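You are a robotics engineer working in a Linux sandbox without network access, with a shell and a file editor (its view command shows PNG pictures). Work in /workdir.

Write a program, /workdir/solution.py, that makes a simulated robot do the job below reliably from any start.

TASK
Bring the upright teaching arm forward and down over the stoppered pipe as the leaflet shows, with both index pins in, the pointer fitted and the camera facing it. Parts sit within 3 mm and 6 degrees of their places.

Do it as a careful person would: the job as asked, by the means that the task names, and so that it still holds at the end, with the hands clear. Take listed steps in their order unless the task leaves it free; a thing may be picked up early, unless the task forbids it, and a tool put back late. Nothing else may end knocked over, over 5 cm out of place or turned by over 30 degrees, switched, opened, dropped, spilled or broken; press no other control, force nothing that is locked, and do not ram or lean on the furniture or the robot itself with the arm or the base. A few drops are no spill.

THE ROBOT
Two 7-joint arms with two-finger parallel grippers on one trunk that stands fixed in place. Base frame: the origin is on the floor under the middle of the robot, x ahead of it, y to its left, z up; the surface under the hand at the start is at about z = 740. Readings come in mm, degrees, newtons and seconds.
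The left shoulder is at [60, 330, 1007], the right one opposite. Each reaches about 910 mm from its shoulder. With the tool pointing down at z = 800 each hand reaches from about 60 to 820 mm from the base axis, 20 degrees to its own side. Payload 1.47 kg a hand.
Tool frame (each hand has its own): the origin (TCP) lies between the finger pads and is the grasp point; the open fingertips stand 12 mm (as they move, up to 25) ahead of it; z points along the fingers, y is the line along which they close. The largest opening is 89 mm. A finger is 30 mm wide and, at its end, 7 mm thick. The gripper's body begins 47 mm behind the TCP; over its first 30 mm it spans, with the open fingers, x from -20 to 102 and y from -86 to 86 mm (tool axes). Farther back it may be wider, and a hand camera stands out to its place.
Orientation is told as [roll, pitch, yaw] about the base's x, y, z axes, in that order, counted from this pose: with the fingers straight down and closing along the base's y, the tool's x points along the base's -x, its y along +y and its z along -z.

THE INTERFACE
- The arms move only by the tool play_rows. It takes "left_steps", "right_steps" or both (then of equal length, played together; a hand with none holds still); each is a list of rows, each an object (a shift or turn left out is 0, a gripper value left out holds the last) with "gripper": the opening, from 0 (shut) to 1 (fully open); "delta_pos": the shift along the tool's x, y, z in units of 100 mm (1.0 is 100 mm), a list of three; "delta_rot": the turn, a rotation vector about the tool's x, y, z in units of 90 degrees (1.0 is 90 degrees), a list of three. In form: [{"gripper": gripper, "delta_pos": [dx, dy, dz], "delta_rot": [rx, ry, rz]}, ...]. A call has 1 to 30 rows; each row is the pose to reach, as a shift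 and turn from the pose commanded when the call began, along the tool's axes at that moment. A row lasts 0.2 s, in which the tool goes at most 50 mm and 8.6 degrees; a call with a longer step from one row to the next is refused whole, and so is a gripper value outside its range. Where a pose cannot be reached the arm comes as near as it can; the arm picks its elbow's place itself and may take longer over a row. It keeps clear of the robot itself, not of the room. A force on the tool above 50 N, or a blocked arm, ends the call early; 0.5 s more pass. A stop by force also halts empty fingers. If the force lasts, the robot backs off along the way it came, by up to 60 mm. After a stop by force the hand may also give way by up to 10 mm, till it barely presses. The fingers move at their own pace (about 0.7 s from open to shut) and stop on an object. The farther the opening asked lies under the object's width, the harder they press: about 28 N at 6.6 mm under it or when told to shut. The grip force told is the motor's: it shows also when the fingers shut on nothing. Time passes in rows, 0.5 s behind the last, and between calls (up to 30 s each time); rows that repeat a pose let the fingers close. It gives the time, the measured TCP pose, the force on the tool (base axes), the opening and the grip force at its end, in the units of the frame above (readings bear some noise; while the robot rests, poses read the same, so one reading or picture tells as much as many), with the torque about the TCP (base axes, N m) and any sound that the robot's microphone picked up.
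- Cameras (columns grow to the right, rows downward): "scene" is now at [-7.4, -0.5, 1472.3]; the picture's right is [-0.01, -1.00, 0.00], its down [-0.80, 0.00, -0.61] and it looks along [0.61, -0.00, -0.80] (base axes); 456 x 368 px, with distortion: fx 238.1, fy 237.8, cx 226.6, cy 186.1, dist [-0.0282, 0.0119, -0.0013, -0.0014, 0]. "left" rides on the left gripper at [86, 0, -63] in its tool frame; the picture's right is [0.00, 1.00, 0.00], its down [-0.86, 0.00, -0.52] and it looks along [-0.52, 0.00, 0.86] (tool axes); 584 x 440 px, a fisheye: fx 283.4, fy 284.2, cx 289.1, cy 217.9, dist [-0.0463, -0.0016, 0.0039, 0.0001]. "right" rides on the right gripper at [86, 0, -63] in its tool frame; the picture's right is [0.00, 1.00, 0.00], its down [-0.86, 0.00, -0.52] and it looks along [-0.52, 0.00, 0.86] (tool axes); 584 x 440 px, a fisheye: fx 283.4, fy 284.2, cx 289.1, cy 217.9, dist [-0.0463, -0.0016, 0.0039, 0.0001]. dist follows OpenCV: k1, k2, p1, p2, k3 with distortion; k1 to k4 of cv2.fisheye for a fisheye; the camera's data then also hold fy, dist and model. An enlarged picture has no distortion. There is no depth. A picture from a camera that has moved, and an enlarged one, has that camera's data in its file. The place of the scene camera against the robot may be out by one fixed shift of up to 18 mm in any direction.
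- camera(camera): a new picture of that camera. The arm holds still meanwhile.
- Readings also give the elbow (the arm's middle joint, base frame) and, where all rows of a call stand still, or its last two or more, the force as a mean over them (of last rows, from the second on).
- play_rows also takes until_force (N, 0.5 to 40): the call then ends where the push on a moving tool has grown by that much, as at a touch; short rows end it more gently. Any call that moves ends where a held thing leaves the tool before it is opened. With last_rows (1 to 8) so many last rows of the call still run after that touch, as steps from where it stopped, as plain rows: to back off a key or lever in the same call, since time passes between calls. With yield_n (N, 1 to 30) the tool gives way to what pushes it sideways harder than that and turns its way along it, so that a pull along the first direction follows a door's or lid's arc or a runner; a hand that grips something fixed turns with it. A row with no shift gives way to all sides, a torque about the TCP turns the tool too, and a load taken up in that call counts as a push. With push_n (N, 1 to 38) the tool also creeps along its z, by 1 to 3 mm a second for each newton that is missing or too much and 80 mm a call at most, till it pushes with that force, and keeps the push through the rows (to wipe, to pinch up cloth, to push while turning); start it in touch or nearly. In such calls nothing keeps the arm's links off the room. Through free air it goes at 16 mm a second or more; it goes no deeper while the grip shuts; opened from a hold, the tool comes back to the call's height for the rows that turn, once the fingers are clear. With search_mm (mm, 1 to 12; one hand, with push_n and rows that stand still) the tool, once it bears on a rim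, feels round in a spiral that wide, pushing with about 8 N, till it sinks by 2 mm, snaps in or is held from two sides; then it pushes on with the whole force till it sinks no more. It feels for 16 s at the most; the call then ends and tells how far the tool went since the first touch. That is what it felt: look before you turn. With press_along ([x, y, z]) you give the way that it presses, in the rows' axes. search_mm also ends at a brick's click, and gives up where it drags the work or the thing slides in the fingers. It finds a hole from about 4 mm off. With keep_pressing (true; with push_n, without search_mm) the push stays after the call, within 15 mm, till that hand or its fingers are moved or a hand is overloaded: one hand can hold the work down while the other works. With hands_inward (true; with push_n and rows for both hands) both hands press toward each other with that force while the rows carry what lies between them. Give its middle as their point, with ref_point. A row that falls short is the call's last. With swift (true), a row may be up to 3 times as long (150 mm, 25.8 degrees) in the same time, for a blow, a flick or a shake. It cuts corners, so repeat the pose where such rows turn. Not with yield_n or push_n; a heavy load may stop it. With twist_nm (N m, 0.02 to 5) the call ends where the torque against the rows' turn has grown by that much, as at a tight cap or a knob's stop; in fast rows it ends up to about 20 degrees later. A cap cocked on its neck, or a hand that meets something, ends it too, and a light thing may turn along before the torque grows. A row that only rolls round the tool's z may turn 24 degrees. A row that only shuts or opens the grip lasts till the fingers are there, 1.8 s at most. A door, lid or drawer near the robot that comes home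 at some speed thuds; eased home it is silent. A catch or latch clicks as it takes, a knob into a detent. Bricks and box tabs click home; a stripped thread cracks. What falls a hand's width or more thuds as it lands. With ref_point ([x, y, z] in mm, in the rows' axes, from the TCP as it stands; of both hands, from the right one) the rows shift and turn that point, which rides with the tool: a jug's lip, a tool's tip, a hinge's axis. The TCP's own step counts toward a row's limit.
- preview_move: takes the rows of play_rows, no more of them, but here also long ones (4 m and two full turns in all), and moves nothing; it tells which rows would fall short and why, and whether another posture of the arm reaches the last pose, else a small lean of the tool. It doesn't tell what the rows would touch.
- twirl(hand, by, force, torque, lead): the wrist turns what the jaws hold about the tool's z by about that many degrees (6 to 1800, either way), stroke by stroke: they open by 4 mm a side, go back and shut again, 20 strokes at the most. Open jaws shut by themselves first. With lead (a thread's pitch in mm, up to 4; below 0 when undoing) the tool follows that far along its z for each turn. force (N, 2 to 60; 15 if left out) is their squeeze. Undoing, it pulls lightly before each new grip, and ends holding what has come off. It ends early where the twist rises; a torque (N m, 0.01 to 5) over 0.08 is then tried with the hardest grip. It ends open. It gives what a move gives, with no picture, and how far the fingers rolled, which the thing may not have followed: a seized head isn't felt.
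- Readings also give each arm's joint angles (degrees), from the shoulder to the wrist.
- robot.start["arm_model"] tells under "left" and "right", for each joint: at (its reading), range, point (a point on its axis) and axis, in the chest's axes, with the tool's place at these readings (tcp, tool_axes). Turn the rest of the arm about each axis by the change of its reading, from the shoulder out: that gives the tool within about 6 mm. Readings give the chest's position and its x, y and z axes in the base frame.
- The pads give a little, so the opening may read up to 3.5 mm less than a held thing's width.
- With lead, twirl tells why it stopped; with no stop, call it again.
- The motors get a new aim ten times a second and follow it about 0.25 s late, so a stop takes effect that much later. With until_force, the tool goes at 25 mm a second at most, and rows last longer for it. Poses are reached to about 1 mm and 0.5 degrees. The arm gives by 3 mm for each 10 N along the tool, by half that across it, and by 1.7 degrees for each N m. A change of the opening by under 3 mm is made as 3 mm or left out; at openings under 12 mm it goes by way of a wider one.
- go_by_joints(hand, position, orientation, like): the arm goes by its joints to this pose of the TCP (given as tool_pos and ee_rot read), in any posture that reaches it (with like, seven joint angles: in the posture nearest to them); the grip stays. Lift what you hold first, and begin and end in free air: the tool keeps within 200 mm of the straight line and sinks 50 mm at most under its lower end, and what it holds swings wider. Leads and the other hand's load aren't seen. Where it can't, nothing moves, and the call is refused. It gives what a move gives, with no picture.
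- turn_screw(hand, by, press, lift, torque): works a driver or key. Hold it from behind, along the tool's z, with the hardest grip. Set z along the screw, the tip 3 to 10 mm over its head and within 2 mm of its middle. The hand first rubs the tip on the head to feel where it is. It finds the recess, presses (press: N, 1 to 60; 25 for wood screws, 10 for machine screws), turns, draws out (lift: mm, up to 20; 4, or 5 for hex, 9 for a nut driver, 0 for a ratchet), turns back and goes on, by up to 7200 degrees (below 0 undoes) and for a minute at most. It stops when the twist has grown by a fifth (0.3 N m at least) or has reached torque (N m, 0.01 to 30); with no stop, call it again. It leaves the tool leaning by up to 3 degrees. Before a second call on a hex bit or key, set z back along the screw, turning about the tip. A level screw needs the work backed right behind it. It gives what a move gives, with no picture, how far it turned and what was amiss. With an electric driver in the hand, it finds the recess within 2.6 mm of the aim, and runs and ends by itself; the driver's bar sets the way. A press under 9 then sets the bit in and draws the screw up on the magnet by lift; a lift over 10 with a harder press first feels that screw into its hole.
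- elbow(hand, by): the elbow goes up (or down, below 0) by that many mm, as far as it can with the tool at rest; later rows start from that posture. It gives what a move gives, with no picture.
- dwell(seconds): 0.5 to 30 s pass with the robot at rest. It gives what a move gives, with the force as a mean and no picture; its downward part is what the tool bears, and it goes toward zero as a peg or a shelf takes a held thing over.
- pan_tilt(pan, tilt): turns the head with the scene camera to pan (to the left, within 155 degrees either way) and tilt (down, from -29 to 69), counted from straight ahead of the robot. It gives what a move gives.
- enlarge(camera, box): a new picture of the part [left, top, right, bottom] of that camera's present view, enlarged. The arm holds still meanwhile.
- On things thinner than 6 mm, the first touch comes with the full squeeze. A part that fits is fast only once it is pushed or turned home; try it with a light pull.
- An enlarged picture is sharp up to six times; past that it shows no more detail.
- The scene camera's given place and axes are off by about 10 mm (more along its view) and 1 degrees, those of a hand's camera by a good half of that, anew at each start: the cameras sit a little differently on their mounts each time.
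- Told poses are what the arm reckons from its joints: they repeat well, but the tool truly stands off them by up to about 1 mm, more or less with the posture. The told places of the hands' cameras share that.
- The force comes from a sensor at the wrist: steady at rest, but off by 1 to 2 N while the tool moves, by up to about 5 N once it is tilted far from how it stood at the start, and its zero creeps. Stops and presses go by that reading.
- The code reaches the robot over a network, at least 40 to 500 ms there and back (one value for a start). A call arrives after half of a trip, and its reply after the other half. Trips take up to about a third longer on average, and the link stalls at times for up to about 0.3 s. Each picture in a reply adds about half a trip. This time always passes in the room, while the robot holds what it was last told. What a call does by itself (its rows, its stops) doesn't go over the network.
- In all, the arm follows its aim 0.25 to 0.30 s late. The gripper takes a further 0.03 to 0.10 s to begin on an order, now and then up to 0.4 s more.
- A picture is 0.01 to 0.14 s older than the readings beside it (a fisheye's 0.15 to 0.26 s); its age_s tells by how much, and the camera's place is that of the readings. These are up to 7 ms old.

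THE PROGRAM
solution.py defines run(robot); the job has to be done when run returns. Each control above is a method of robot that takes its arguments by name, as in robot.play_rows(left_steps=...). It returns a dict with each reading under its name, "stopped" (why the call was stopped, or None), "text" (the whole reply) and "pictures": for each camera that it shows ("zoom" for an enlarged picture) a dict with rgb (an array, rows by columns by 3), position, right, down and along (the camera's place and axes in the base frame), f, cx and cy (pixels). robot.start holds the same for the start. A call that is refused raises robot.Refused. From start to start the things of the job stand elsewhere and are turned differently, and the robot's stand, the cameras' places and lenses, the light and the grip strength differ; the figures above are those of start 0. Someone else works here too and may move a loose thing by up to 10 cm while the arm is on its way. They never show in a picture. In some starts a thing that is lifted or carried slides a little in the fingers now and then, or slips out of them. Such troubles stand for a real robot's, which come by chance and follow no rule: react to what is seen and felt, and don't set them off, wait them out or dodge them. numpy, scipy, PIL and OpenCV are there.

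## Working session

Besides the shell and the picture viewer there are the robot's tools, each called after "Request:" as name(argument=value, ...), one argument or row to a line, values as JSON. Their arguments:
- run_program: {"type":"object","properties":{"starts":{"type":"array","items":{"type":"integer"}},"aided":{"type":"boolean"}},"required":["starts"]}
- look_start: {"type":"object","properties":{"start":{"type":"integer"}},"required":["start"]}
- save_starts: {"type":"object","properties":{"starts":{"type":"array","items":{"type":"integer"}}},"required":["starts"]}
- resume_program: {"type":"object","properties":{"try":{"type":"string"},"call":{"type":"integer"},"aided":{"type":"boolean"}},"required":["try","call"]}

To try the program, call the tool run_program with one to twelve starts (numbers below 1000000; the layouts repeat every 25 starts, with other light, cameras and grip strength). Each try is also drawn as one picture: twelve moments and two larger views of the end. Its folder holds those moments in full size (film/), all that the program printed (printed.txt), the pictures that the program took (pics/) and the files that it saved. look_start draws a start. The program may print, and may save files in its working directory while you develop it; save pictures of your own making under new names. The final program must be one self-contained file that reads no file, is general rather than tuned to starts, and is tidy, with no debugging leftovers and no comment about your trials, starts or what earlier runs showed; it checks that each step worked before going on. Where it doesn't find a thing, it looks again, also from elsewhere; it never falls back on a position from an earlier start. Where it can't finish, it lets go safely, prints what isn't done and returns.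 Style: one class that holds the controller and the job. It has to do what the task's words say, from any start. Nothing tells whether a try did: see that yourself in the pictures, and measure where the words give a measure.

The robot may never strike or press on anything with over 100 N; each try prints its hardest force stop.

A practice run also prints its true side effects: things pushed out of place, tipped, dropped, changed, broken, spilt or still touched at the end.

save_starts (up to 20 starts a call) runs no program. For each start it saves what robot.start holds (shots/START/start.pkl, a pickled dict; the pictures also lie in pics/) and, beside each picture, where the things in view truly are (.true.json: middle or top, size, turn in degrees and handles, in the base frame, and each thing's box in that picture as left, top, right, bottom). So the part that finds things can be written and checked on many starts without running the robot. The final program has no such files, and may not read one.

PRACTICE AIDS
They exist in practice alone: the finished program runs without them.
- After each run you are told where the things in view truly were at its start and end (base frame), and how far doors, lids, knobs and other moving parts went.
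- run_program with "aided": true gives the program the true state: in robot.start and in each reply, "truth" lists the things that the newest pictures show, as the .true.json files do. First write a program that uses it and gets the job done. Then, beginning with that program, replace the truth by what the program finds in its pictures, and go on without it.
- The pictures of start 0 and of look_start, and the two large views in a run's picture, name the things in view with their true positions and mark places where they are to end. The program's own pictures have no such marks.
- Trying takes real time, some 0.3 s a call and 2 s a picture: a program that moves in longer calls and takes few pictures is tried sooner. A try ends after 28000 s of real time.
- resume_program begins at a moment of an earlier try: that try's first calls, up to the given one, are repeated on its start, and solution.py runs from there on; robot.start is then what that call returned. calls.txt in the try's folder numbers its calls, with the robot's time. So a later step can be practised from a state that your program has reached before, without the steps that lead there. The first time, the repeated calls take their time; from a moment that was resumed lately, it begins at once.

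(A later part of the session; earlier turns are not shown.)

```bash
cd /workdir; cat src/f_job.py | head -520
```

```text
    # ------------------------------------------------------------------------ picking things up

    def find(self, name):
        """The place of a loose part. If none is known, looks under the hand and then round the bench."""
        kind, _, side = SEATS[name]
        below = apply(inv(self.kit), self.tool(self.hand)[:3, 3]) * (1, 1, 0)
        spots = [(x, y, 0) for y in (-170, 60, -400, 290) for x in (-200, 60)]
        looks = [(hand, spot, heading, 20, 400) for headings in ((5, -5), (70, -70)) for spot in spots
                 for hand, heading in zip(HANDS, headings) if (spot[1] > -100) == (hand == 'left')]
        looks.sort(key=lambda look: look[0] != self.hand)
        for look in [(self.hand, below, heading, 25, 300) for heading in (0, 70, -70)] + looks:
            if any(old[1] == kind for old in self.loose):
                break
            self.use(look[0])
            if self.look_from(*look[1:]):
                self.survey(self.snap())
        found = [old for old in self.loose if old[1] == kind]
        if not found:
            raise RuntimeError(f'the {kind} was not found')
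        return max(found, key=lambda old: old[0] + old[2][1, 3] / (700 if side == 'left' else -700))[2]

    def grasps(self, hand, kind, place, bodies):
        """The grasps that have room, each with its opening, the handiest first."""
        axis, options = place[:3, 2], []
        if kind == 'camera':
            lines = [min(place[:3, :2].T, key=lambda line: abs(line[2]) - 0.3 * (line @ place[:3, 0]))]
        elif abs(axis[2]) > 0.9:
            lines = [turn(Z, yaw) @ Y for yaw in range(0, 180, 15 if axis[2] > 0 else 30)]
        else:
            lines = [np.cross(Z, axis)] + [axis] * bool(abs(axis[2]) < 0.2 and kind != 'pointer')
        ready = abs(axis[2]) < 0.9 if kind == 'pin' else axis[2] > 0.9  # it need not be tipped on the way
        tilts = (0, 7, -7, 15, -15, 35, -35, 55, -55) if ready else (20, -20, 40, -40, 0, 60, -60)
        for line, sign, tilt in product(lines, (1, -1), tilts):
            across = sign * unit(line * (1, 1, 0))
            for play, aside in ((22, 0), (11, 0), (6, 0), (6, 4), (6, -4), (6, 8), (6, -8), (10, 12), (10, -12)):
                tool = grasp_of(kind, place, across, tilt, aside)
                held = inv(tool) @ place
                if (self.spare(hand, pose(Z * 55) @ tool) < 0 or abs(middle_of(kind, held)[0]) > 22
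                        or corners_of(kind, held)[:, 2].min() < -40):
                    continue
                opening = girth(kind, held) + play
                room = self.leeway([tool @ pose((0, 0, -back)) for back in (0, 30, 65)], opening, bodies)
                if room > 4:
                    cost = (4 * max(12 - room, 0) + 60 / play + abs(aside) + apart(self.aim[hand], tool)[1] / 20
                            + abs(tilt) * (2 if ready else 0.1) + 60 * abs(across @ axis))
                    options.append((cost, ((across, tilt, aside), opening)))
                    if room >= 12:
                        break
        return [grasp for _, grasp in sorted(options, key=lambda option: option[0])]

    def plan_pick(self, name, place):
        """A hand, a grasp, an opening and a route, or None; if it can be, the grasp also suits the seat."""
        kind, _, first = SEATS[name]
        hands, grasps = (first, HANDS[first == 'left']), {}
        for rest, hand in product([None] + rests_of(kind), hands):
            bodies, around = self.obstacles(hand, place), self.obstacles(hand)
            if hand not in grasps:
                grasps[hand] = dict(enumerate(self.grasps(hand, kind, place, bodies)))
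            for index, (grasp, opening) in list(grasps[hand].items()):
                tool = grasp_of(kind, place, *grasp)
                held, lifted = inv(tool) @ place, pose(Z * 55) @ tool
                goals = [tool @ pose((0, 0, -65)), tool, lifted]
                if not self.postures(hand, goals, around):
                    del grasps[hand][index]
                    continue
                placings = self.placings(hand, name, held, lifted, bodies, rest)
                points = self.hull(max(opening, self.state[hand + '_opening']))
                route = placings and self.route(hand, self.joints(hand), goals, points, around)
                if route is None:
                    del grasps[hand][index]
                elif route and self.plan_placing(hand, route[2], kind, held, placings, bodies):
                    return hand, grasp, opening, route
        return None

    def examine(self, kind, place, pictures, lean=0.5):
        """Fits a loose part to close pictures, as it was thought to be and in the other ways it may rest.

        Gives its place and the share of its outline that bears this out.
        """
        middle = middle_of(kind, place)
        guesses = [guess for picture in pictures for _, sort, guess in self.detect(picture)
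                   if sort == kind and norm(middle_of(kind, guess) - middle) < 35]
        things = []
        for guess in guesses + [place]:
            spin = 0 if abs(guess[2, 2]) > 0.99 and kind != 'camera' else 10
            frame, play = pose(middle_of(kind, guess)), lean + (kind == 'pointer')
            things += [(kind, frame @ pose(axes=turn(Z, yaw)) @ inv(frame) @ guess, frame,
                        (5, 5, 0.4 * lean, play, play, spin)) for yaw in {0, -spin, spin}]
        fits = (self.refine(pictures, [thing], reaches=(7, 4, 2, 1)) for thing in things)
        found = best_fit((fit for fit in fits if self.possible(kind, fit.places[0])), 0.85)
        if found is None:
            return place, 0
        reverse = kind == 'camera' and reversed_camera(pictures, found.places[0])
        return found.places[0] @ pose(axes=turn(Z, 180 * reverse)), found.shares[0]

    def study(self, kind, place):
        """Looks at a doubtful part from several sides. Gives its place, or None if it is not there."""
        middle, wide, close = middle_of(kind, place), [], []
        spot = apply(inv(self.kit), middle)
        self.use('left' if middle[1] > -100 else 'right')
        for heading, slant in ((0, 55), (70, 30), (-70, 30), (0, 30), (140, 20), (-140, 20), (40, 55)):
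            if len(close) < 3 and self.look_from(spot, heading, slant, 200):
                wide.append(self.snap())
                close += self.zoom((middle, 140))
        self.forget(middle)
        self.survey(*wide)
        place, share = self.examine(kind, place, close, 12)
        if share < 0.35:
            return None
        self.forget(middle_of(kind, place))
        self.loose.append((1, kind, place))
        return place

    def take(self, name, grasp, opening, place):
        """Feels its way to a grasp and shuts the fingers on the part. Tells whether it has it."""
        kind, hover = SEATS[name][0], self.aim[self.hand]
        self.slide(grasp @ pose((0, 0, -45)))
        if self.slide(grasp, 4, until_force=6) or not self.close_on(girth(kind, inv(grasp) @ place)):
            self.set_fingers(opening)
            self.slide(hover)
            return False
        self.name, self.kind, self.source = name, kind, place
        self.held = inv(self.tool(self.hand)) @ place
        return True

    def fetch(self, name):
        """Finds a part, looks at it again from just above, and picks it up."""
        kind, studied = SEATS[name][0], None
        for _ in range(8):
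            place = self.find(name)
            plan = self.plan_pick(name, place)
            if plan is None and place is studied:
                self.forget(middle_of(kind, place))
                raise RuntimeError(f'the {kind} lies out of reach')
            if plan is None:
                self.park()
                studied = self.study(kind, place)
                continue
            hand, (across, tilt, aside), opening, route = plan
            self.use(hand)
            self.travel(route, opening)
            middle = middle_of(kind, place)
            seen, share = self.examine(kind, place, self.zoom((middle, 130)))
            if share < 0.55:
                if place is not studied:
                    studied = self.study(kind, place)
                    continue
                seen = place
            self.forget(middle)
            self.loose.append((0.9, kind, seen))
            twist = apart(seen, place)[1] if kind == 'camera' else angle_between(seen[:3, 2], place[:3, 2])
            if norm(middle_of(kind, seen) - middle) > 15 or twist > 20:
                continue
            if kind == 'camera' or abs(seen[2, 2]) < 0.9:
                across = unit(spin_of(seen @ inv(place)) @ across)
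            grasp = grasp_of(kind, seen, across, tilt, aside)
            if self.leeway([grasp], opening, self.obstacles(hand, seen)) < 2:
                continue
            if self.take(name, grasp, opening, seen):
                self.forget(middle_of(kind, seen))
                self.shift(Z * 55, 8)
                return
            print(f'The fingers missed the {kind}.')
            studied = self.study(kind, seen)
        raise RuntimeError(f'the {kind} could not be picked up')

    # ------------------------------------------------------------------------ putting things in

    def free_spot(self, bodies):
        """A spot on the bench in front of the kit, with room all round and within both hands' reach."""
        spots = apply(self.kit, box((-160, -200, -240), range(-400, 120, 40), (0,)))
        bodies = [body for body in bodies if body[2][2] > self.kit[2, 3]]
        return max(spots, key=lambda spot: clearance(spot + Z * 10, bodies, 110) - abs(spot[1]) / 8)

    def placings(self, hand, name, held, start, bodies, rest):
        """Poses for a held part that leave the hand room: in its seat or, given a rest, so on the bench.

        Each comes with the way out of it, its depth, and how far short of it the hand has to let go.
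        """
        (kind, depth, _), seat = SEATS[name], seat_of(name, self.kit, self.angles)
        if rest is None:
            spins = range(0, 360, 360 if kind == 'camera' else 15)
            targets, out = [seat @ pose(axes=turn(Z, spin)) for spin in spins], seat[:3, 2]
        else:
            spot, depth, out = self.free_spot(bodies), 0, Z
            if kind != 'camera':  # a round part may roll till the hand is uppermost
                roll = np.arctan2(-rest[2, 1], -rest[2, 0]) - np.arctan2(held[2, 1], held[2, 0])
                rest = rest @ pose(axes=turn(Z, np.degrees(roll)))
            targets = [pose(spot, turn(Z, yaw)) @ rest for yaw in range(0, 360, 15)]
        options = []
        for target in targets:
            tool = target @ inv(held)
            overlook = ((tool @ self.eye[hand])[:3, 3] - target[:3, 3]) @ out - depth
            spare = self.spare(hand, pose(out * 50) @ tool)
            if spare < 0 or (tool[2, 2] > 0.1 or overlook < 25 if rest is None else tool[2, 2] > -0.3):
                continue
            for short in SHORTS.get(kind, (0,)) if rest is None else (0,):
                room = self.leeway([pose(out * d) @ tool for d in (short, short + 25)],
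                                   girth(kind, held) + 8, bodies)
                if room > (3.5 if self.held is None else 3):
                    cost = (4 * max(14 - room, 0) + apart(start, tool)[1] / 10 + angle_between(tool[:3, 2], -Z)
                            + angle_between(target[:3, 2], seat[:3, 2]) / 3 + 6 * short + max(120 - spare, 0) / 6)
                    options.append((cost, (target, out, depth, short)))
                    break
        return [placing for _, placing in sorted(options, key=lambda option: option[0])]

    def plan_placing(self, hand, joints, kind, held, placings, bodies):
        """The first placing that the arm can reach, and the route to just before it; or None."""
        points = self.hull(girth(kind, held), kind, held)
        for target, out, depth, short in placings[:12]:
            tool = target @ inv(held)
            goals = [pose(out * (depth + 22)) @ tool, tool, pose((out if depth else -tool[:3, 2]) * 50) @ tool]
            route = self.route(hand, joints, goals, points, bodies, laden=True)
            if route:
                return (target, short), route
        return None

    def carry(self, rests):
        """Takes the held part to just before its seat or, given rests, over a place to put it down.

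        Gives its goal and how far short of that the hand has to let go, or None.
        """
        hand, bodies = self.hand, self.obstacles(self.hand)
        choices = [self.placings(hand, self.name, self.held, self.aim[hand], bodies, rest)
                   for rest in rests or [None]]
        for placings in choices + [[(self.source, Z, 25, 0)]] * bool(rests):
            plan = self.plan_placing(hand, self.joints(hand), self.kind, self.held, placings, bodies)
            if plan:
                self.travel(plan[1])
                return plan[0]
        return None

    def sight(self, name=None):
        """Measures how the part sits in the fingers and, in the same picture, where its seat is.

        Gives that seat, or None if no seat is named or the part is not made out.
        """
        kind, tool = self.kind, self.tool(self.hand)
        wide, narrow = spreads = np.array([(3, 1.5, 3, 1, 6, 1.5), (0.7, 1.5, 0.5, 1, 1.5, 1)])
        if kind == 'pin':  # its six-sided knob is held by two corners or by two flats
            roll = np.degrees(np.arctan2(self.held[1, 1], self.held[1, 0])) + 30 * (self.opening() < 17.3)
            self.held = self.held @ pose(axes=turn(Z, roll))
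            spreads[:, 3 + np.argmax(abs(self.held[:3, 2]))] = 15
        place = tool @ self.held
        frame = pose(middle_of(kind, place), tool[:3, :3])
        spots, others = [(frame[:3, 3] + place[:3, 3]) / 2], []
        if name:
            spots.append(apply(seat_of(name, self.kit, self.angles), (0, 0, SEATS[name][1])))
        if name == 'stopper':
            pipe = seat_of('pipe', self.kit, self.angles)
            others = [('pipe', pipe, pipe, (1.5, 1.5, 0.3, 0, 0, 0))]
        pictures = self.zoom((np.mean(spots, axis=0), 80 + norm(spots[0] - spots[-1])))

        def fit(slip, spread):
            thing = kind, frame @ nudge(np.array(slip)) @ inv(frame) @ place, frame, spread
            return self.refine(pictures, [thing] + others, KIT_PLAY if name else KIT_FIXED,
                               but=[other[0] for other in others])

        found = best_fit((fit(slip, wide) for slip in SLIPS), 0.62)
        if found.shares[0] < 0.4:
            return None
        if (norm(middle_of(kind, found.places[0]) - frame[:3, 3]) < 2.5
                and angle_between(found.places[0][:3, 2], place[:3, 2]) < 4):
            found = fit(SLIPS[0], narrow)
        self.held, self.angles = inv(tool) @ found.places[0], found.angles
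        if name:
            return found.places[1] @ pose((0, 0, 28)) if others else seat_of(name, found.kit, found.angles)
        return None

    def put_down(self):
        """Stands the held part on a free spot of the bench, or else back where it was taken."""
        kind, placing = self.kind, self.carry(rests_of(self.kind))
        if placing is None:
            raise RuntimeError(f'there is nowhere to put the {kind}')
        self.sight()
        spin = EYE if kind == 'camera' else spin_of(self.in_hand(placing[0]))
        tool = placing[0] @ pose(axes=spin) @ inv(self.held)
        if not self.slide(pose(Z * 6) @ tool, 5, until_force=5):
            self.slide(pose(Z * -4) @ tool, 0.8, until_force=2.5)
        self.held = None
        self.set_fingers(self.opening() + 5)
        self.set_fingers(self.opening() + 20)
        self.shift(tool[:3, 2] * -65, 10)
        self.loose.append((1, kind, placing[0]))

    def bring(self, name):
        """Gets a part to just before its seat. Gives how far short of home the hand has to let go."""
        for _ in range(4):
            if self.held is None:
                self.fetch(name)
            placing = self.carry(None)
            if placing:
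                return placing[1]
            self.put_down()
        raise RuntimeError(f'no grip on the {name} reaches its seat')

    def in_hand(self, seat):
        """The held part's pose against a seat."""
        return inv(seat) @ self.tool(self.hand) @ self.held

    def line_up(self, name):
        """Brings the held part in line with its seat, no deeper than just short of it. Gives the seat."""
        depth = SEATS[name][1]
        for gaps in ((12,), (9, 3)):
            seat = self.sight(name)
            if seat is None:
                self.put_down()
                raise RuntimeError(f'the {name} could not be made out in the fingers')
            off = self.in_hand(seat)
            spin = EYE if name == 'camera' else spin_of(off)
            for gap in gaps:
                goal = seat @ pose((0, 0, min(depth + gap, off[2, 3])), spin)
                self.slide(goal @ inv(self.held), gap / 2)
        return seat

    def feed(self, name, short=0):
        """Feeds the held part straight into its seat and lets go.

        Pins and pointer have tapered tips and are only pushed; the rest feel for the hole if they catch.
        """
        (kind, depth, _), seat = SEATS[name], self.line_up(name)
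        out = seat[:3, 2]

        def gap():
            return self.in_hand(seat)[2, 3]

        self.fitted[name] = pose((0, 0, short))
        try:
            self.shift(out * (short + (2.5 if kind == 'pointer' else 0.3) - gap()),
                       1.5 if depth < 40 else 2.5, until_force=6 if kind == 'pin' else 4)
            if gap() > 3.5 and kind not in ('pin', 'pointer'):
                self.drive([self.aim[self.hand]] * 4, push_n=6, search_mm=3,
                           press_along=(-self.held[:3, 2]).tolist())
            if gap() > short + (25 if kind == 'pointer' else 3.5):
                self.shift(out * (depth + 22 - gap()), 5)
                del self.fitted[name]
                raise RuntimeError(f'the {name} did not go in')
            self.fitted[name], self.held = pose((0, 0, gap()), spin_of(self.in_hand(seat))), None
        finally:
            if self.held is None:
                self.set_fingers(self.opening() + 9)
                self.shift(out * 20, 8)
                self.shift(out * 30)

    def inspect(self, name):
        """Looks how a part sits in its seat, if need be from other sides too.

        Gives the seat as seen, or None if the part is not there.
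        """
        (kind, depth, _), sign = SEATS[name], 1 if self.hand == 'left' else -1
        seat, expected = seat_of(name, self.kit, self.angles), self.fitted[name]
        middle = middle_of(kind, seat @ expected)
        spread = (0.5, 0.5, 3, 3, 3, 20) if kind == 'pin' else (0.6, 0.6, 2, 1.2, 1.2, 4 * (kind == 'camera'))
        guesses = [expected] + [pose((0, 0, gap), spin_of(expected)) for gap in range(0, min(depth, 25), 5)]
        for view in (None, (10 * sign, 50, 200), (45 * sign, 35, 200)):
            if view and not self.look_from(apply(inv(self.kit), middle), *view):
                continue
            pictures, frame = self.zoom((middle, 110)), seat @ pose((0, 0, depth - 6))
            found = best_fit((self.refine(pictures, [(kind, seat @ guess, frame, spread)], KIT_PLAY, but=[name])
                              for guess in guesses), 0.7)
            if found.shares[0] > 0.5:
                seen = seat_of(name, found.kit, found.angles)
                self.fitted[name], self.angles = inv(seen) @ found.places[0], found.angles
                if kind != 'camera' or not reversed_camera(pictures, found.places[0]):
                    return seen
                self.loose.append((1, kind, found.places[0] @ pose(axes=turn(Z, 180))))
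                break
        print(f'The {name} is not in its seat as it should be.')
        del self.fitted[name]
        return None

    def return_to(self, name, grips, openings):
        """Brings a hand to behind a part that is not home, for the handiest of some poses against its seat.

        Gives that pose.
        """
        kind, seat = SEATS[name][0], seat_of(name, self.kit, self.angles)
        behind = seat @ pose(misfit(kind, self.fitted[name]) + 45 * Z)
        for hand in (self.hand, HANDS[self.hand == 'left']):
            bodies, options = self.obstacles(hand, name), []
            for grip in grips:
                room = min(self.leeway([seat @ grip], opening, bodies) for opening in openings)
                if room > 3:
                    options.append((8 * max(14 - room, 0) + apart(self.aim[hand], behind @ grip)[1] / 5, grip))
            points = self.hull(max(*openings, self.state[hand + '_opening']))
            for _, grip in sorted(options, key=lambda option: option[0])[:12]:
                route = self.route(hand, self.joints(hand), [behind @ grip, seat @ grip], points, self.obstacles(hand))
                if route:
                    self.use(hand)
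                    self.travel(route)
                    return grip
        raise RuntimeError(f'the {name} cannot be reached in its seat')

    def press(self, name):
        """Pushes a pin home with the side of the shut fingers, rising so as to lift its drooping knob."""
        side = pose((0, -18, 71), np.c_[Z, X, Y])
        grip = self.return_to(name, [pose(axes=turn(Z, spin)) @ side for spin in range(0, 360, 10)], [0])
        seat = self.inspect(name)
        if seat is not None:
            out, home, gap = seat[:3, 2], seat @ grip, self.fitted[name][2, 3] + 4
            self.set_fingers(0)
            self.slide(pose((out - 0.4 * Z) * gap) @ home, 6, until_force=6)
            self.slide(pose(-out) @ home, 1.5, until_force=5)
            self.fitted[name] = pose(axes=spin_of(self.fitted[name]))
            self.shift(out * 45, 8)
            self.set_fingers(35)

    def reseat(self, name):
        """Takes hold of a part that is not home, from behind, and feeds it in."""
        kind, depth, _ = SEATS[name]
        width, (along, inset) = girth(kind, pose(axes=turn(Z, 90))), PARTS[kind]['grip']
        grips = [pose((0, 0, fingertip(width) + along - inset), turn(Z, spin) @ DOWN) @ pose((aside, 0, 0))
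                 for aside, spin in product((0, 6), range(90, 450, 180 if kind == 'camera' else 10))]
        grip = self.return_to(name, grips, (width + 8, width + 18))
        self.set_fingers(width + 18)
        seat = self.inspect(name)
        if seat is None:
            return
        off = self.fitted[name]
        entered = off[2, 3] < depth - 3
        place = seat @ pose(misfit(kind, off) * (Z if entered else 1))
        if not self.take(name, place @ grip, width + 18, place):
            raise RuntimeError(f'the fingers missed the {name}')
        del self.fitted[name]
        if not entered:
            self.shift(seat[:3, 2] * 20, 5)
        self.feed(name)

    def install(self, name):
        """Fits a part, from wherever it is now, and sees that it is home."""
        for tolerance in (1.8, 1.8, 2.3, 2.8, 2.8):
            if name not in self.fitted:
                self.feed(name, self.bring(name))
            if self.inspect(name) is not None:
                self.loose = [old for old in self.loose if old[1] in self.wanted()]
                off = self.fitted[name]
                x, y, gap = misfit(SEATS[name][0], off)
                if gap < tolerance and np.hypot(x, y) < 3 and angle_between(off[:3, 2], Z) < 3 + tolerance:
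                    return
                (self.press if SEATS[name][0] == 'pin' else self.reseat)(name)
        raise RuntimeError(f'the {name} does not stay in its seat')

    # ------------------------------------------------------------------- setting the kit's joints

    def measure(self):
        """Reads the kit's joint angles from the front, searching if they are not as expected."""
        self.use('right')
        self.look_from((0, -90, 135), 0, 80, 230)
        spots = [(frame[:3, 3], 120) for frame in link_frames(self.kit, self.angles)]
        pictures, expected = [self.snap()] + self.zoom(*spots), self.angles
        changes = [step * sign * axis for step in range(6, 80, 7) for sign in (-1, 1) for axis in EYE]
        for guess in expected + np.array([(0, 0, 0), (2, 2, 0), *changes]):
            if (guess > -12).all() and (guess < (57, 97, 97)).all():
                self.angles = guess
                _, self.angles, _, shares = self.refine(
                    pictures, kit_spread=(1, 1, 1, 0.1, 0.1, 0.1, 3, 3, 5), reaches=(8, 5, 3, 1.5, 0.8))
                if shares[1:].min() > 0.4:
                    return
        self.angles = expected
        raise RuntimeError("the teaching arm's joints could not be read")

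    def aims(self):
        """The angles to set now; the arm gives a little as the pins and the pointer go in."""
        return ANGLES - SETTLING * ('pointer' not in self.fitted)

    def swing(self, joint):
        """Takes a link by its sides and turns it to the leaflet's angle."""
        self.use('right')
        hand, aims = self.hand, self.aims()
        wanted = np.where(np.arange(3) <= joint, aims + self.lead * EYE[joint], self.angles)
        # Always ending the same way round makes the lag repeat; a pinned joint has little play for that.
        run_up = np.where(EYE[joint], ANGLES - ((3, 3, 4) if 'shoulder pin' in self.fitted else 5), wanted)
        stages = np.vstack([np.linspace(self.angles, run_up, int(abs(run_up - self.angles).max() / 2.5) + 2),
                            np.linspace(run_up, wanted, 3)[1:]])
        depth, radii, width = ((-3, (75,), 40), (32, (64, 58), 31.5), (0, (17,), 24))[joint]
        opening, options = width + 16, []
        checks = [(a, self.obstacles(hand, angles=a)) for a in np.linspace(self.angles, wanted, 3)]
        for radius, roll, tilt in product(radii, (0, 180), (0, -10, 10, -20, 20)):
            grip = pose((depth, 0, radius), turn(X, roll) @ turn(Y, tilt - 90) @ DOWN) @ pose((0, 0, -17))
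            room = min(self.leeway([link_frames(self.kit, a)[joint] @ grip @ pose((0, 0, d)) for d in (0, -50)],
                                   opening, bodies) for a, bodies in checks)
            if room > 3:
                options.append((abs(tilt) + 4 * max(12 - room, 0) + roll / 20, grip))
        for _, grip in sorted(options, key=lambda option: option[0]):
            arc = [link_frames(self.kit, a)[joint] @ grip for a in stages]
            hover, away = arc[0] @ pose((0, 0, -60)), arc[-1] @ pose((0, 0, -95))
            route = self.route(hand, self.joints(hand), [hover, *arc[::3], arc[-1], away],
                               self.hull(max(opening, self.opening())), checks[0][1])
            if route:
                break
        else:
            raise RuntimeError(f'the {JOINTS[joint]} is out of reach')
        self.travel(route, opening)
        if self.slide(arc[0], 5, until_force=6) or not self.close_on(width):
            self.set_fingers(opening)
            self.slide(hover)
            self.measure()
            raise RuntimeError(f'the fingers missed the {JOINTS[joint]}')
        stopped = self.drive(arc[1:] + arc[-1:] * 2, until_force=15)
        self.angles = stages[np.argmin([apart(t, self.tool(hand))[1] for t in arc])] if stopped else wanted
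        self.set_fingers(width + 6)
        self.set_fingers(opening)
        self.shift(self.aim[hand][:3, 2] * -95)
        self.measure()
        if not stopped:
            self.lead[joint] = np.clip(self.lead[joint] + 0.9 * (aims - self.angles)[joint], -2, 2)

    def flaw(self, angles):
        """How far these angles, or the pointer's ends with them, are from the aims: 1 is as far as will do."""
        ends, aimed = (apply(link_frames(self.kit, a)[2], [(0, 0, -30), (0, 0, 70)]) for a in (angles, self.aims()))
        return max(*abs(angles - self.aims()) / (0.8, 1, 1.8), *norm(ends - aimed, axis=1) / (1.8, 2.6))

    def true_up(self):
        """Corrects the joint that matters most, till the arm stands as the leaflet says."""
        self.measure()
        for leniency in (1, 1, 1, 1, 1.2, 1.2, 1.5, 1.5, 2):
            if self.flaw(self.angles) < leniency:
                return
            gains = [self.flaw(np.where(axis, self.aims(), self.angles)) for axis in EYE]
            far = np.flatnonzero(abs(self.angles - self.aims()) > 1.8)
```

```bash
cd /workdir; sed -n 520,600p src/f_job.py; cat src/d_motion.py
```

```text
            far = np.flatnonzero(abs(self.angles - self.aims()) > 1.8)
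            self.swing(far[0] if len(far) else np.argmin(gains))
        raise RuntimeError("the teaching arm's joints do not stay at their angles")

    # ------------------------------------------------------------------------------- the job

    def prepare(self):
        for hand in HANDS:
            self.hand = hand
            self.go_by_joints(PARKED[hand], EASY_JOINTS)
        self.hand = None
        self.find_kit()
        self.calibrate()

    def persist(self, step, *arguments):
        """Does a step, trying again from what is then seen if it goes wrong."""
        for _ in range(5):
            try:
                return step(*arguments)
            except self.troubles as trouble:
                print(f'Trying again: {trouble}.')
        return step(*arguments)

    def steps(self):
        """The name, the method and the arguments of each step, in the leaflet's order."""
        steps = [('finding the kit', self.prepare)]
        steps += [(name, self.install, name) for name in ('pipe', 'stopper')]
        steps += [(name, self.swing, joint) for joint, name in enumerate(JOINTS)]
        steps += [('joint angles', self.true_up)]
        steps += [(name, self.install, name) for name in ('shoulder pin', 'elbow pin')]
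        steps += [('joint angles', self.true_up), ('pointer', self.install, 'pointer')]
        steps += [('joint angles', self.true_up), ('camera', self.install, 'camera')]
        return steps

    def work(self):
        steps = self.steps()
        try:
            while steps:
                self.persist(*steps[0][1:])
                steps.pop(0)
            print('The teaching arm is set up.')
        except self.troubles as trouble:
            print(f'Giving up: {trouble}. Not done: {", ".join(step[0] for step in steps)}.')
        self.stand_back()

    def stand_back(self):
        """Puts down what is still held and takes the hand clear."""
        try:
            if self.held is not None:
                self.put_down()
            self.park()
        except self.troubles as trouble:
            print(f'The hand could not be taken clear: {trouble}.')


def run(robot):
    TeachingArmJob(robot).work()
class TeachingArmJob:
    """Drives both arms through the leaflet's steps. A step that goes wrong raises RuntimeError."""

    def __init__(self, robot):
        self.robot = robot
        self.troubles = (RuntimeError, robot.Refused)
        self.state = dict(robot.start)
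        self.chest = pose(self.state['chest position'], np.transpose(self.state['chest axes']))
        self.aim = {hand: self.tool(hand) for hand in HANDS}  # the poses last commanded
        self.lens = {hand: robot.start['pictures'][hand] for hand in HANDS}
        self.told_eye = {hand: inv(self.tool(hand)) @ told_pose(self.lens[hand]) for hand in HANDS}
        self.eye = dict(self.told_eye)  # each hand's camera in its tool's frame, as calibrated
        self.kit, self.angles = None, np.zeros(3)
        self.lead = np.array([0, 0.7, 0])  # how far each link lags behind the hand that turns it
        self.leaflet_place, self.leaflet, self.holder = pose((160, -150, 0)), [], []
        self.barred = {hand: [] for hand in HANDS}  # postures that an arm failed to reach
        self.trail = {hand: [] for hand in HANDS}  # the postures by which it came, the latest first
        self.loose = []  # (score, kind, place) of the parts lying about
        self.fitted = {}  # the parts in their seats, by name, with their poses against these
        self.hand = self.name = self.kind = None  # the hand at work and what it has taken
        self.held = self.source = None  # that part's pose in the tool's frame, and where it was taken

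    # -------------------------------------------------------------------------------- moving

    def call(self, control, **arguments):
        reply = getattr(self.robot, control)(**arguments)
        self.state.update(reply)
        return reply

    def tool(self, hand):
        roll, pitch, yaw = self.state[hand + '_ee_rot']
        return pose(self.state[hand + '_tool_pos'],
                    turn(Z, yaw) @ turn(Y, pitch) @ turn(X, roll) @ DOWN)

    def joints(self, hand):
        return np.array(self.state[hand + '_joint angles'], float)

    def opening(self):
        return self.state[self.hand + '_opening']

    def drive(self, path, opening=None, **options):
        """Plays poses as rows of the working hand. Tells why it was stopped, or None."""
        hand = self.hand
        for first in range(0, len(path), 21):
            goals, rows = path[first:first + 21], []
            for goal in goals:
                change = inv(self.aim[hand]) @ goal
                spin = Rotation.from_matrix(change[:3, :3]).as_rotvec(degrees=True)
                rows.append(dict(delta_pos=(change[:3, 3] / 100).tolist(), delta_rot=(spin / 90).tolist()))
                if opening is not None:
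                    rows[-1]['gripper'] = min(opening / WIDEST, 1.0)
            stopped = self.call('play_rows', **{hand + '_steps': rows}, **options)['stopped']
            self.aim[hand], tool = goals[-1], self.tool(hand)
            distance, angle = apart(goals[-1], tool)
            if stopped or distance > 4 or angle > 2.5 or 'push_n' in options:
                nearest = min(goals, key=lambda goal: sum(apart(goal, tool)))
                self.aim[hand] = pose(tool[:3, 3], nearest[:3, :3]) if apart(nearest, tool)[1] < 1 else tool
                self.check_grip()
                return stopped or 'the arm fell short'
            self.check_grip()
        return None

    def slide(self, goal, step=15.0, **options):
        """Goes straight to a pose. Tells why it was stopped, or None."""
        return self.drive(sweep(self.aim[self.hand], goal, step) + [goal], **options)

    def shift(self, way, step=15.0, **options):
        return self.slide(pose(way) @ self.aim[self.hand], step, **options)

    def set_fingers(self, opening):
        self.call('play_rows', **{self.hand + '_steps': [dict(gripper=min(opening / WIDEST, 1.0))]})

    def close_on(self, width):
        """Shuts the fingers gently, and tells whether they hold something this wide."""
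        self.set_fingers(width + 5)
        self.set_fingers(0)
        return abs(self.opening() - width + 0.5) < 4

    def check_grip(self):
        if self.held is not None and self.opening() < 12:
            self.held = None
            raise RuntimeError(f'the {self.kind} slipped out of the fingers')

    def go_by_joints(self, goal, like):
        orientation = Rotation.from_matrix(goal[:3, :3] @ DOWN).as_euler('xyz', degrees=True)
        try:
            stopped = self.call('go_by_joints', hand=self.hand, position=goal[:3, 3].tolist(),
                                orientation=orientation.tolist(), like=[float(a) for a in like])['stopped']
        except self.robot.Refused as refusal:
            stopped = refusal
        self.aim[self.hand] = self.tool(self.hand) if stopped else goal
        self.check_grip()
        if stopped:
            self.barred[self.hand].append(like)
            raise RuntimeError(f'the {self.hand} hand did not arrive: {stopped}')

    def travel(self, route, opening=None):
        """Takes the working hand along a route, sets its fingers and lets it come to rest for pictures."""
        hand, (goal, corners, _) = self.hand, route
        postures = np.vstack([np.linspace(a, b, int(abs((b - a) * LEVERS).max() / 500) + 2)[1:]
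                              for a, b in zip(corners, corners[1:])])
        for tool, posture in zip([*self.chain(hand, postures)[0][:-1], goal], postures):
            self.go_by_joints(tool, posture)
        self.trail[hand] = corners[::-1]
        if opening is not None and abs(opening - self.opening()) > 1.5:
            self.set_fingers(opening)
        else:
            self.call('dwell', seconds=0.5)

    def park(self):
        """Takes the working hand aside; if it is hemmed in, it first feels its way back and up."""
        hand, points = self.hand, self.hull(self.opening(), self.kind, self.held)
        for way in (None, self.aim[hand][:3, 2] * -40, Z * 50, Z * 50):
            if way is not None:
                self.shift(way, 5, until_force=5)
            route = self.route(hand, self.joints(hand), [PARKED[hand]], points, self.obstacles(hand))
            if route:
                return self.travel(route)
        raise RuntimeError(f'there is no clear way out for the {hand} hand')

    def use(self, hand):
        if self.hand not in (None, hand):
            self.park()
        self.hand = hand

    # ------------------------------------------------------------------------------ planning

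    def chain(self, hand, postures):
        """For rows of joint angles: the tool's pose, a point on each joint's axis, and that axis."""
        model = self.state['arm_model'][hand]
        frames, points, lines = np.tile(self.chest, (len(postures), 1, 1)), [], []
        axes, origin = frames[:, :3, :3], frames[:, :3, 3]
        for point, axis, angles in zip(model['point'], model['axis'], (postures - model['at']).T):
            points.append(origin + axes @ point)
            lines.append(axes @ axis)
            axes[:] = axes @ Rotation.from_rotvec(np.outer(angles, axis), degrees=True).as_matrix()
            origin[:] = points[-1] - axes @ point
        tools = frames @ pose(model['tcp'], np.transpose(model['tool_axes']))
        return tools, np.stack(points, 1), np.stack(lines, 1)

    def solve(self, hand, postures, goal, rounds, locked=()):
        """Takes rows of joint angles to a pose of the tool by least steps, as the robot does.

        Gives them, and which of them got there.
        """
        for _ in range(rounds):
            tools, points, lines = self.chain(hand, postures)
            slopes = np.dstack([np.cross(lines, tools[:, None, :3, 3] - points) / 300, lines])
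            slopes[:, locked] = 0
            spins = Rotation.from_matrix(goal[:3, :3] @ tools[:, :3, :3].swapaxes(1, 2)).as_rotvec()
            misses = np.c_[(goal - tools)[:, :3, 3] / 300, spins]
            steps = np.degrees(slopes @ np.linalg.solve(
                slopes.swapaxes(1, 2) @ slopes + 1e-4 * np.eye(6), misses[..., None]))[..., 0]
            postures = postures + steps * 30 / np.maximum(abs(steps).max(1, keepdims=True), 30)
        return postures, norm(misses, axis=1) < 0.01

    def links(self, hand, postures):
        """For rows of joint angles: the tool's pose, and points along the middle of forearm and wrist."""
        tools, points, _ = self.chain(hand, postures)
        forearm = np.linspace(points[:, 3], points[:, 5], 8, axis=1)
        wrist = tools[:, None, :3, 3] - tools[:, None, :3, 2] * [[195], [260]]
        return tools, np.hstack([forearm, wrist])

    def shoulder(self, hand):
        return apply(self.chest, self.state['arm_model'][hand]['point'][0])

    def spare(self, hand, tool):
        """How much of the arm's length is to spare with the tool at this pose."""
        x, y, z = apply(inv(tool), self.shoulder(hand))
        return ARM_LENGTH - np.hypot(np.hypot(x, y) - WRIST_ASIDE, z + WRIST_BEHIND)

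    def postures(self, hand, goals, bodies):
        """The postures at the first goal from which the tool can go straight on through the others.

        Each comes with its cost and with the posture at the last goal.
        """
        if any(self.spare(hand, goal) < 0 for goal in goals):
            return []
        seeds = [(30 - elbow, 25, elbow, 100, wrist, 60, roll) for elbow, wrist, roll
                 in product(range(-55, 40, 15), (-100, 0, 100), (-120, 0, 120))]
        first, there = self.solve(hand, np.array(seeds, float), goals[0], 14, [2])
        first = (first[there] + 180) % 360 - 180
        first = first[((first > JOINT_LIMITS[0]) & (first < JOINT_LIMITS[1])).all(1)]
        if not len(first):
            return []
        stages, good = [first[np.unique(first[:, 2:5:2].round(-1), axis=0, return_index=True)[1]]], True
        for goal in (t for a, b in zip(goals, goals[1:]) for t in sweep(a, b)):
            stage, there = self.solve(hand, stages[-1], goal, 3)
            good &= there & (abs(stage - stages[-1]).max(1) < 20)
            stages.append(stage)
        options = []
        for way in np.stack(stages, 1)[np.broadcast_to(good, len(stages[0]))]:
            margins = np.minimum(way - JOINT_LIMITS[0], JOINT_LIMITS[1] - way).min(0)
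            room = clearance(self.links(hand, way)[1], bodies, 90)
            if margins.min() > 0 and room > LINK_RADIUS + 5:
                cost = np.maximum(25 - margins, 0).sum() + abs(way[0, 2] + 10) / 3 - 2 * room
                options.append((cost, way[0], way[-1]))
        return options

    def scenery(self, angles=None, but=()):
        """Shapes of the kit with what is fitted to it, and of the leaflet."""
        angles = self.angles if angles is None else angles
        return kit_shapes(self.kit, angles) + self.leaflet + self.fitted_shapes(self.kit, angles, but)

    def fitted_shapes(self, kit, angles, but=()):
        return [(corners, None) for name, off in self.fitted.items() if name not in but
                for corners, _ in moved(seat_of(name, kit, angles) @ off, PARTS[SEATS[name][0]]['shapes'])]

    def obstacles(self, hand, but=None, angles=None):
        """All that a hand has to keep clear of, but for a loose part's place or a fitted part's name."""
        shapes = self.scenery(angles, [but] if isinstance(but, str) else ()) + self.holder
        for _, kind, place in self.loose:
            if place is not but:
                shapes += moved(place, PARTS[kind]['shapes'])
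        other = HANDS[hand == 'left']
        shoulder, elbow, wrist = self.chain(other, EASY_JOINTS[None])[1][0, 1::2]
        joints = [JOINT_BALL + point for point in (shoulder * (1, 1, 0), shoulder, elbow, wrist)]
        shapes += [(np.vstack(limb), None) for limb in zip(joints, joints[1:])]
        return solids(shapes + moved(PARKED[other], HAND_BOX) + HEAD_MAST + moved(self.kit, FURNITURE))

    @staticmethod
    def hull(opening, kind=None, held=None):
        """Points on a hand and on what it holds."""
        points = [hand_points(int(opening), 22)]
        if held is not None:
            points += [apply(held, skin(box(*zip(corners.min(0), corners.max(0))), 16))
                       for corners, _ in PARTS[kind]['shapes']]
        return np.vstack(points)

    @staticmethod
    def leeway(poses, opening, bodies):
        """The room that a hand has at these poses; the pads, being known best, count 6 mm more."""
        points = hand_points(int(opening), 6)
        pads, rest = (clearance(np.array([apply(t, part) for t in poses]), bodies, 16)
                      for part in (points[points[:, 2] > 5], points[points[:, 2] <= 5]))
        return min(pads + 6, rest) if pads > 1 else 0

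    def exits(self, hand, posture):
        """Ways from a posture out into free air, each a list of postures."""
        start = self.chain(hand, posture[None])[0][0]
        x, y, z = apply(inv(self.kit), start[:3, 3])
        high, front, side = max(z + 20, 150), min(x - 20, -190), max(y, 220) if y > -60 else min(y, -400)
        inward = unit((self.shoulder(hand) - start[:3, 3]) * (1, 1, 0))
        low, top = np.minimum(JOINT_LIMITS[0], posture) - 3, np.maximum(JOINT_LIMITS[1], posture) + 3
        ways = [[posture]]
        for places in ([(x, y, high)], [(front, y, z)], [(x, y, high), (front, y, high)],
                       [(x, y, high + 110)], [(x, y, high + 110), (front, y, high + 110)],
                       [(x, side, high)], [(x, side, high), (front, side, high)], [(x, y, high) + 120 * inward],
                       [(front, y, z + 35)], [(x, y + 90, z)], [(x, y - 90, z)], [(x, y - 90, z), (front, y - 90, z)]):
            way = [posture]
            for place in apply(self.kit, places):
                goal = pose(place, start[:3, :3])
                goal = pose(inward * 1.2 * max(5 - self.spare(hand, goal), 0)) @ goal
                (station,), (there,) = self.solve(hand, way[-1][None], goal, 5)
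                if there and (station > low).all() and (station < top).all():
                    way.append(station)
            if len(way) > len(places):
                ways.append(way)
        return ways

    def route(self, hand, joints, goals, points, bodies, laden=False):
        """A clear way from a posture to the first goal, from which the tool can go on through the others.

        A laden hand keeps low, so that what slips out of it does not bounce far.
        Gives that goal, the postures on the way to it and the posture at the last goal; or None.
        """
        options = self.postures(hand, goals, bodies)
        options.sort(key=lambda option: option[0] + length([joints, option[1]]) / 40)
        (start,), arm = self.links(hand, joints[None])
        ends = [(t[:3, 3], clearance(apply(t, points), bodies) - 2) for t in (start, goals[0])]
        arm_room = clearance(arm, bodies, 80) - 2

        def clear(corners, wanted):
            postures = np.vstack([np.linspace(a, b, int(length([a, b]) / 16) + 2)
                                  for a, b in zip(corners, corners[1:] or corners)])
            if any(norm((postures[1:] - barred) * LEVERS, axis=1).min() < 20 for barred in self.barred[hand]):
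                return False
            tools, links = self.links(hand, postures)
            clouds = points @ tools[:, :3, :3].swapaxes(1, 2) + tools[:, None, :3, 3]
            needs = np.min([np.where(norm(tools[:, :3, 3] - end, axis=1) < 70, min(room, wanted), wanted)
                            for end, room in ends], 0)
            away = np.min([norm((tools[:, :3, 3] - end)[:, :2], axis=1) for end, _ in ends], 0) > 90
            return (clouds[away, :, 2].min(initial=np.inf) > TABLE + (35 if laden else 5 * wanted)
                    and clearance(links, bodies, 80) > min(LINK_RADIUS + wanted / 4, arm_room)
                    and all(clearance(clouds[needs == need], bodies, need) >= need for need in set(needs) if need > 0))

        def effort(ways):
            postures = np.array(sum(ways, []))
            return length(postures) + 4 * laden * self.chain(hand, postures)[0][:, 2, 3].max()

        if not options:
            return None
        starts = self.exits(hand, joints) + [[joints] + self.trail[hand][:count] for count in (2, 3, 4)]
        for wanted in (20, 9):
            outs = [way for way in starts if clear(way, wanted)]
            for _, first, last in options[:3]:
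                ins = [way[::-1] for way in self.exits(hand, first) if clear(way, wanted)]
                for out, hub, back in sorted(product(outs, ([], [EASY_JOINTS]), ins), key=effort)[:60]:
                    if clear(out[-1:] + hub + back[:1], wanted):
                        return goals[0], out + hub + back, last
        return None
```

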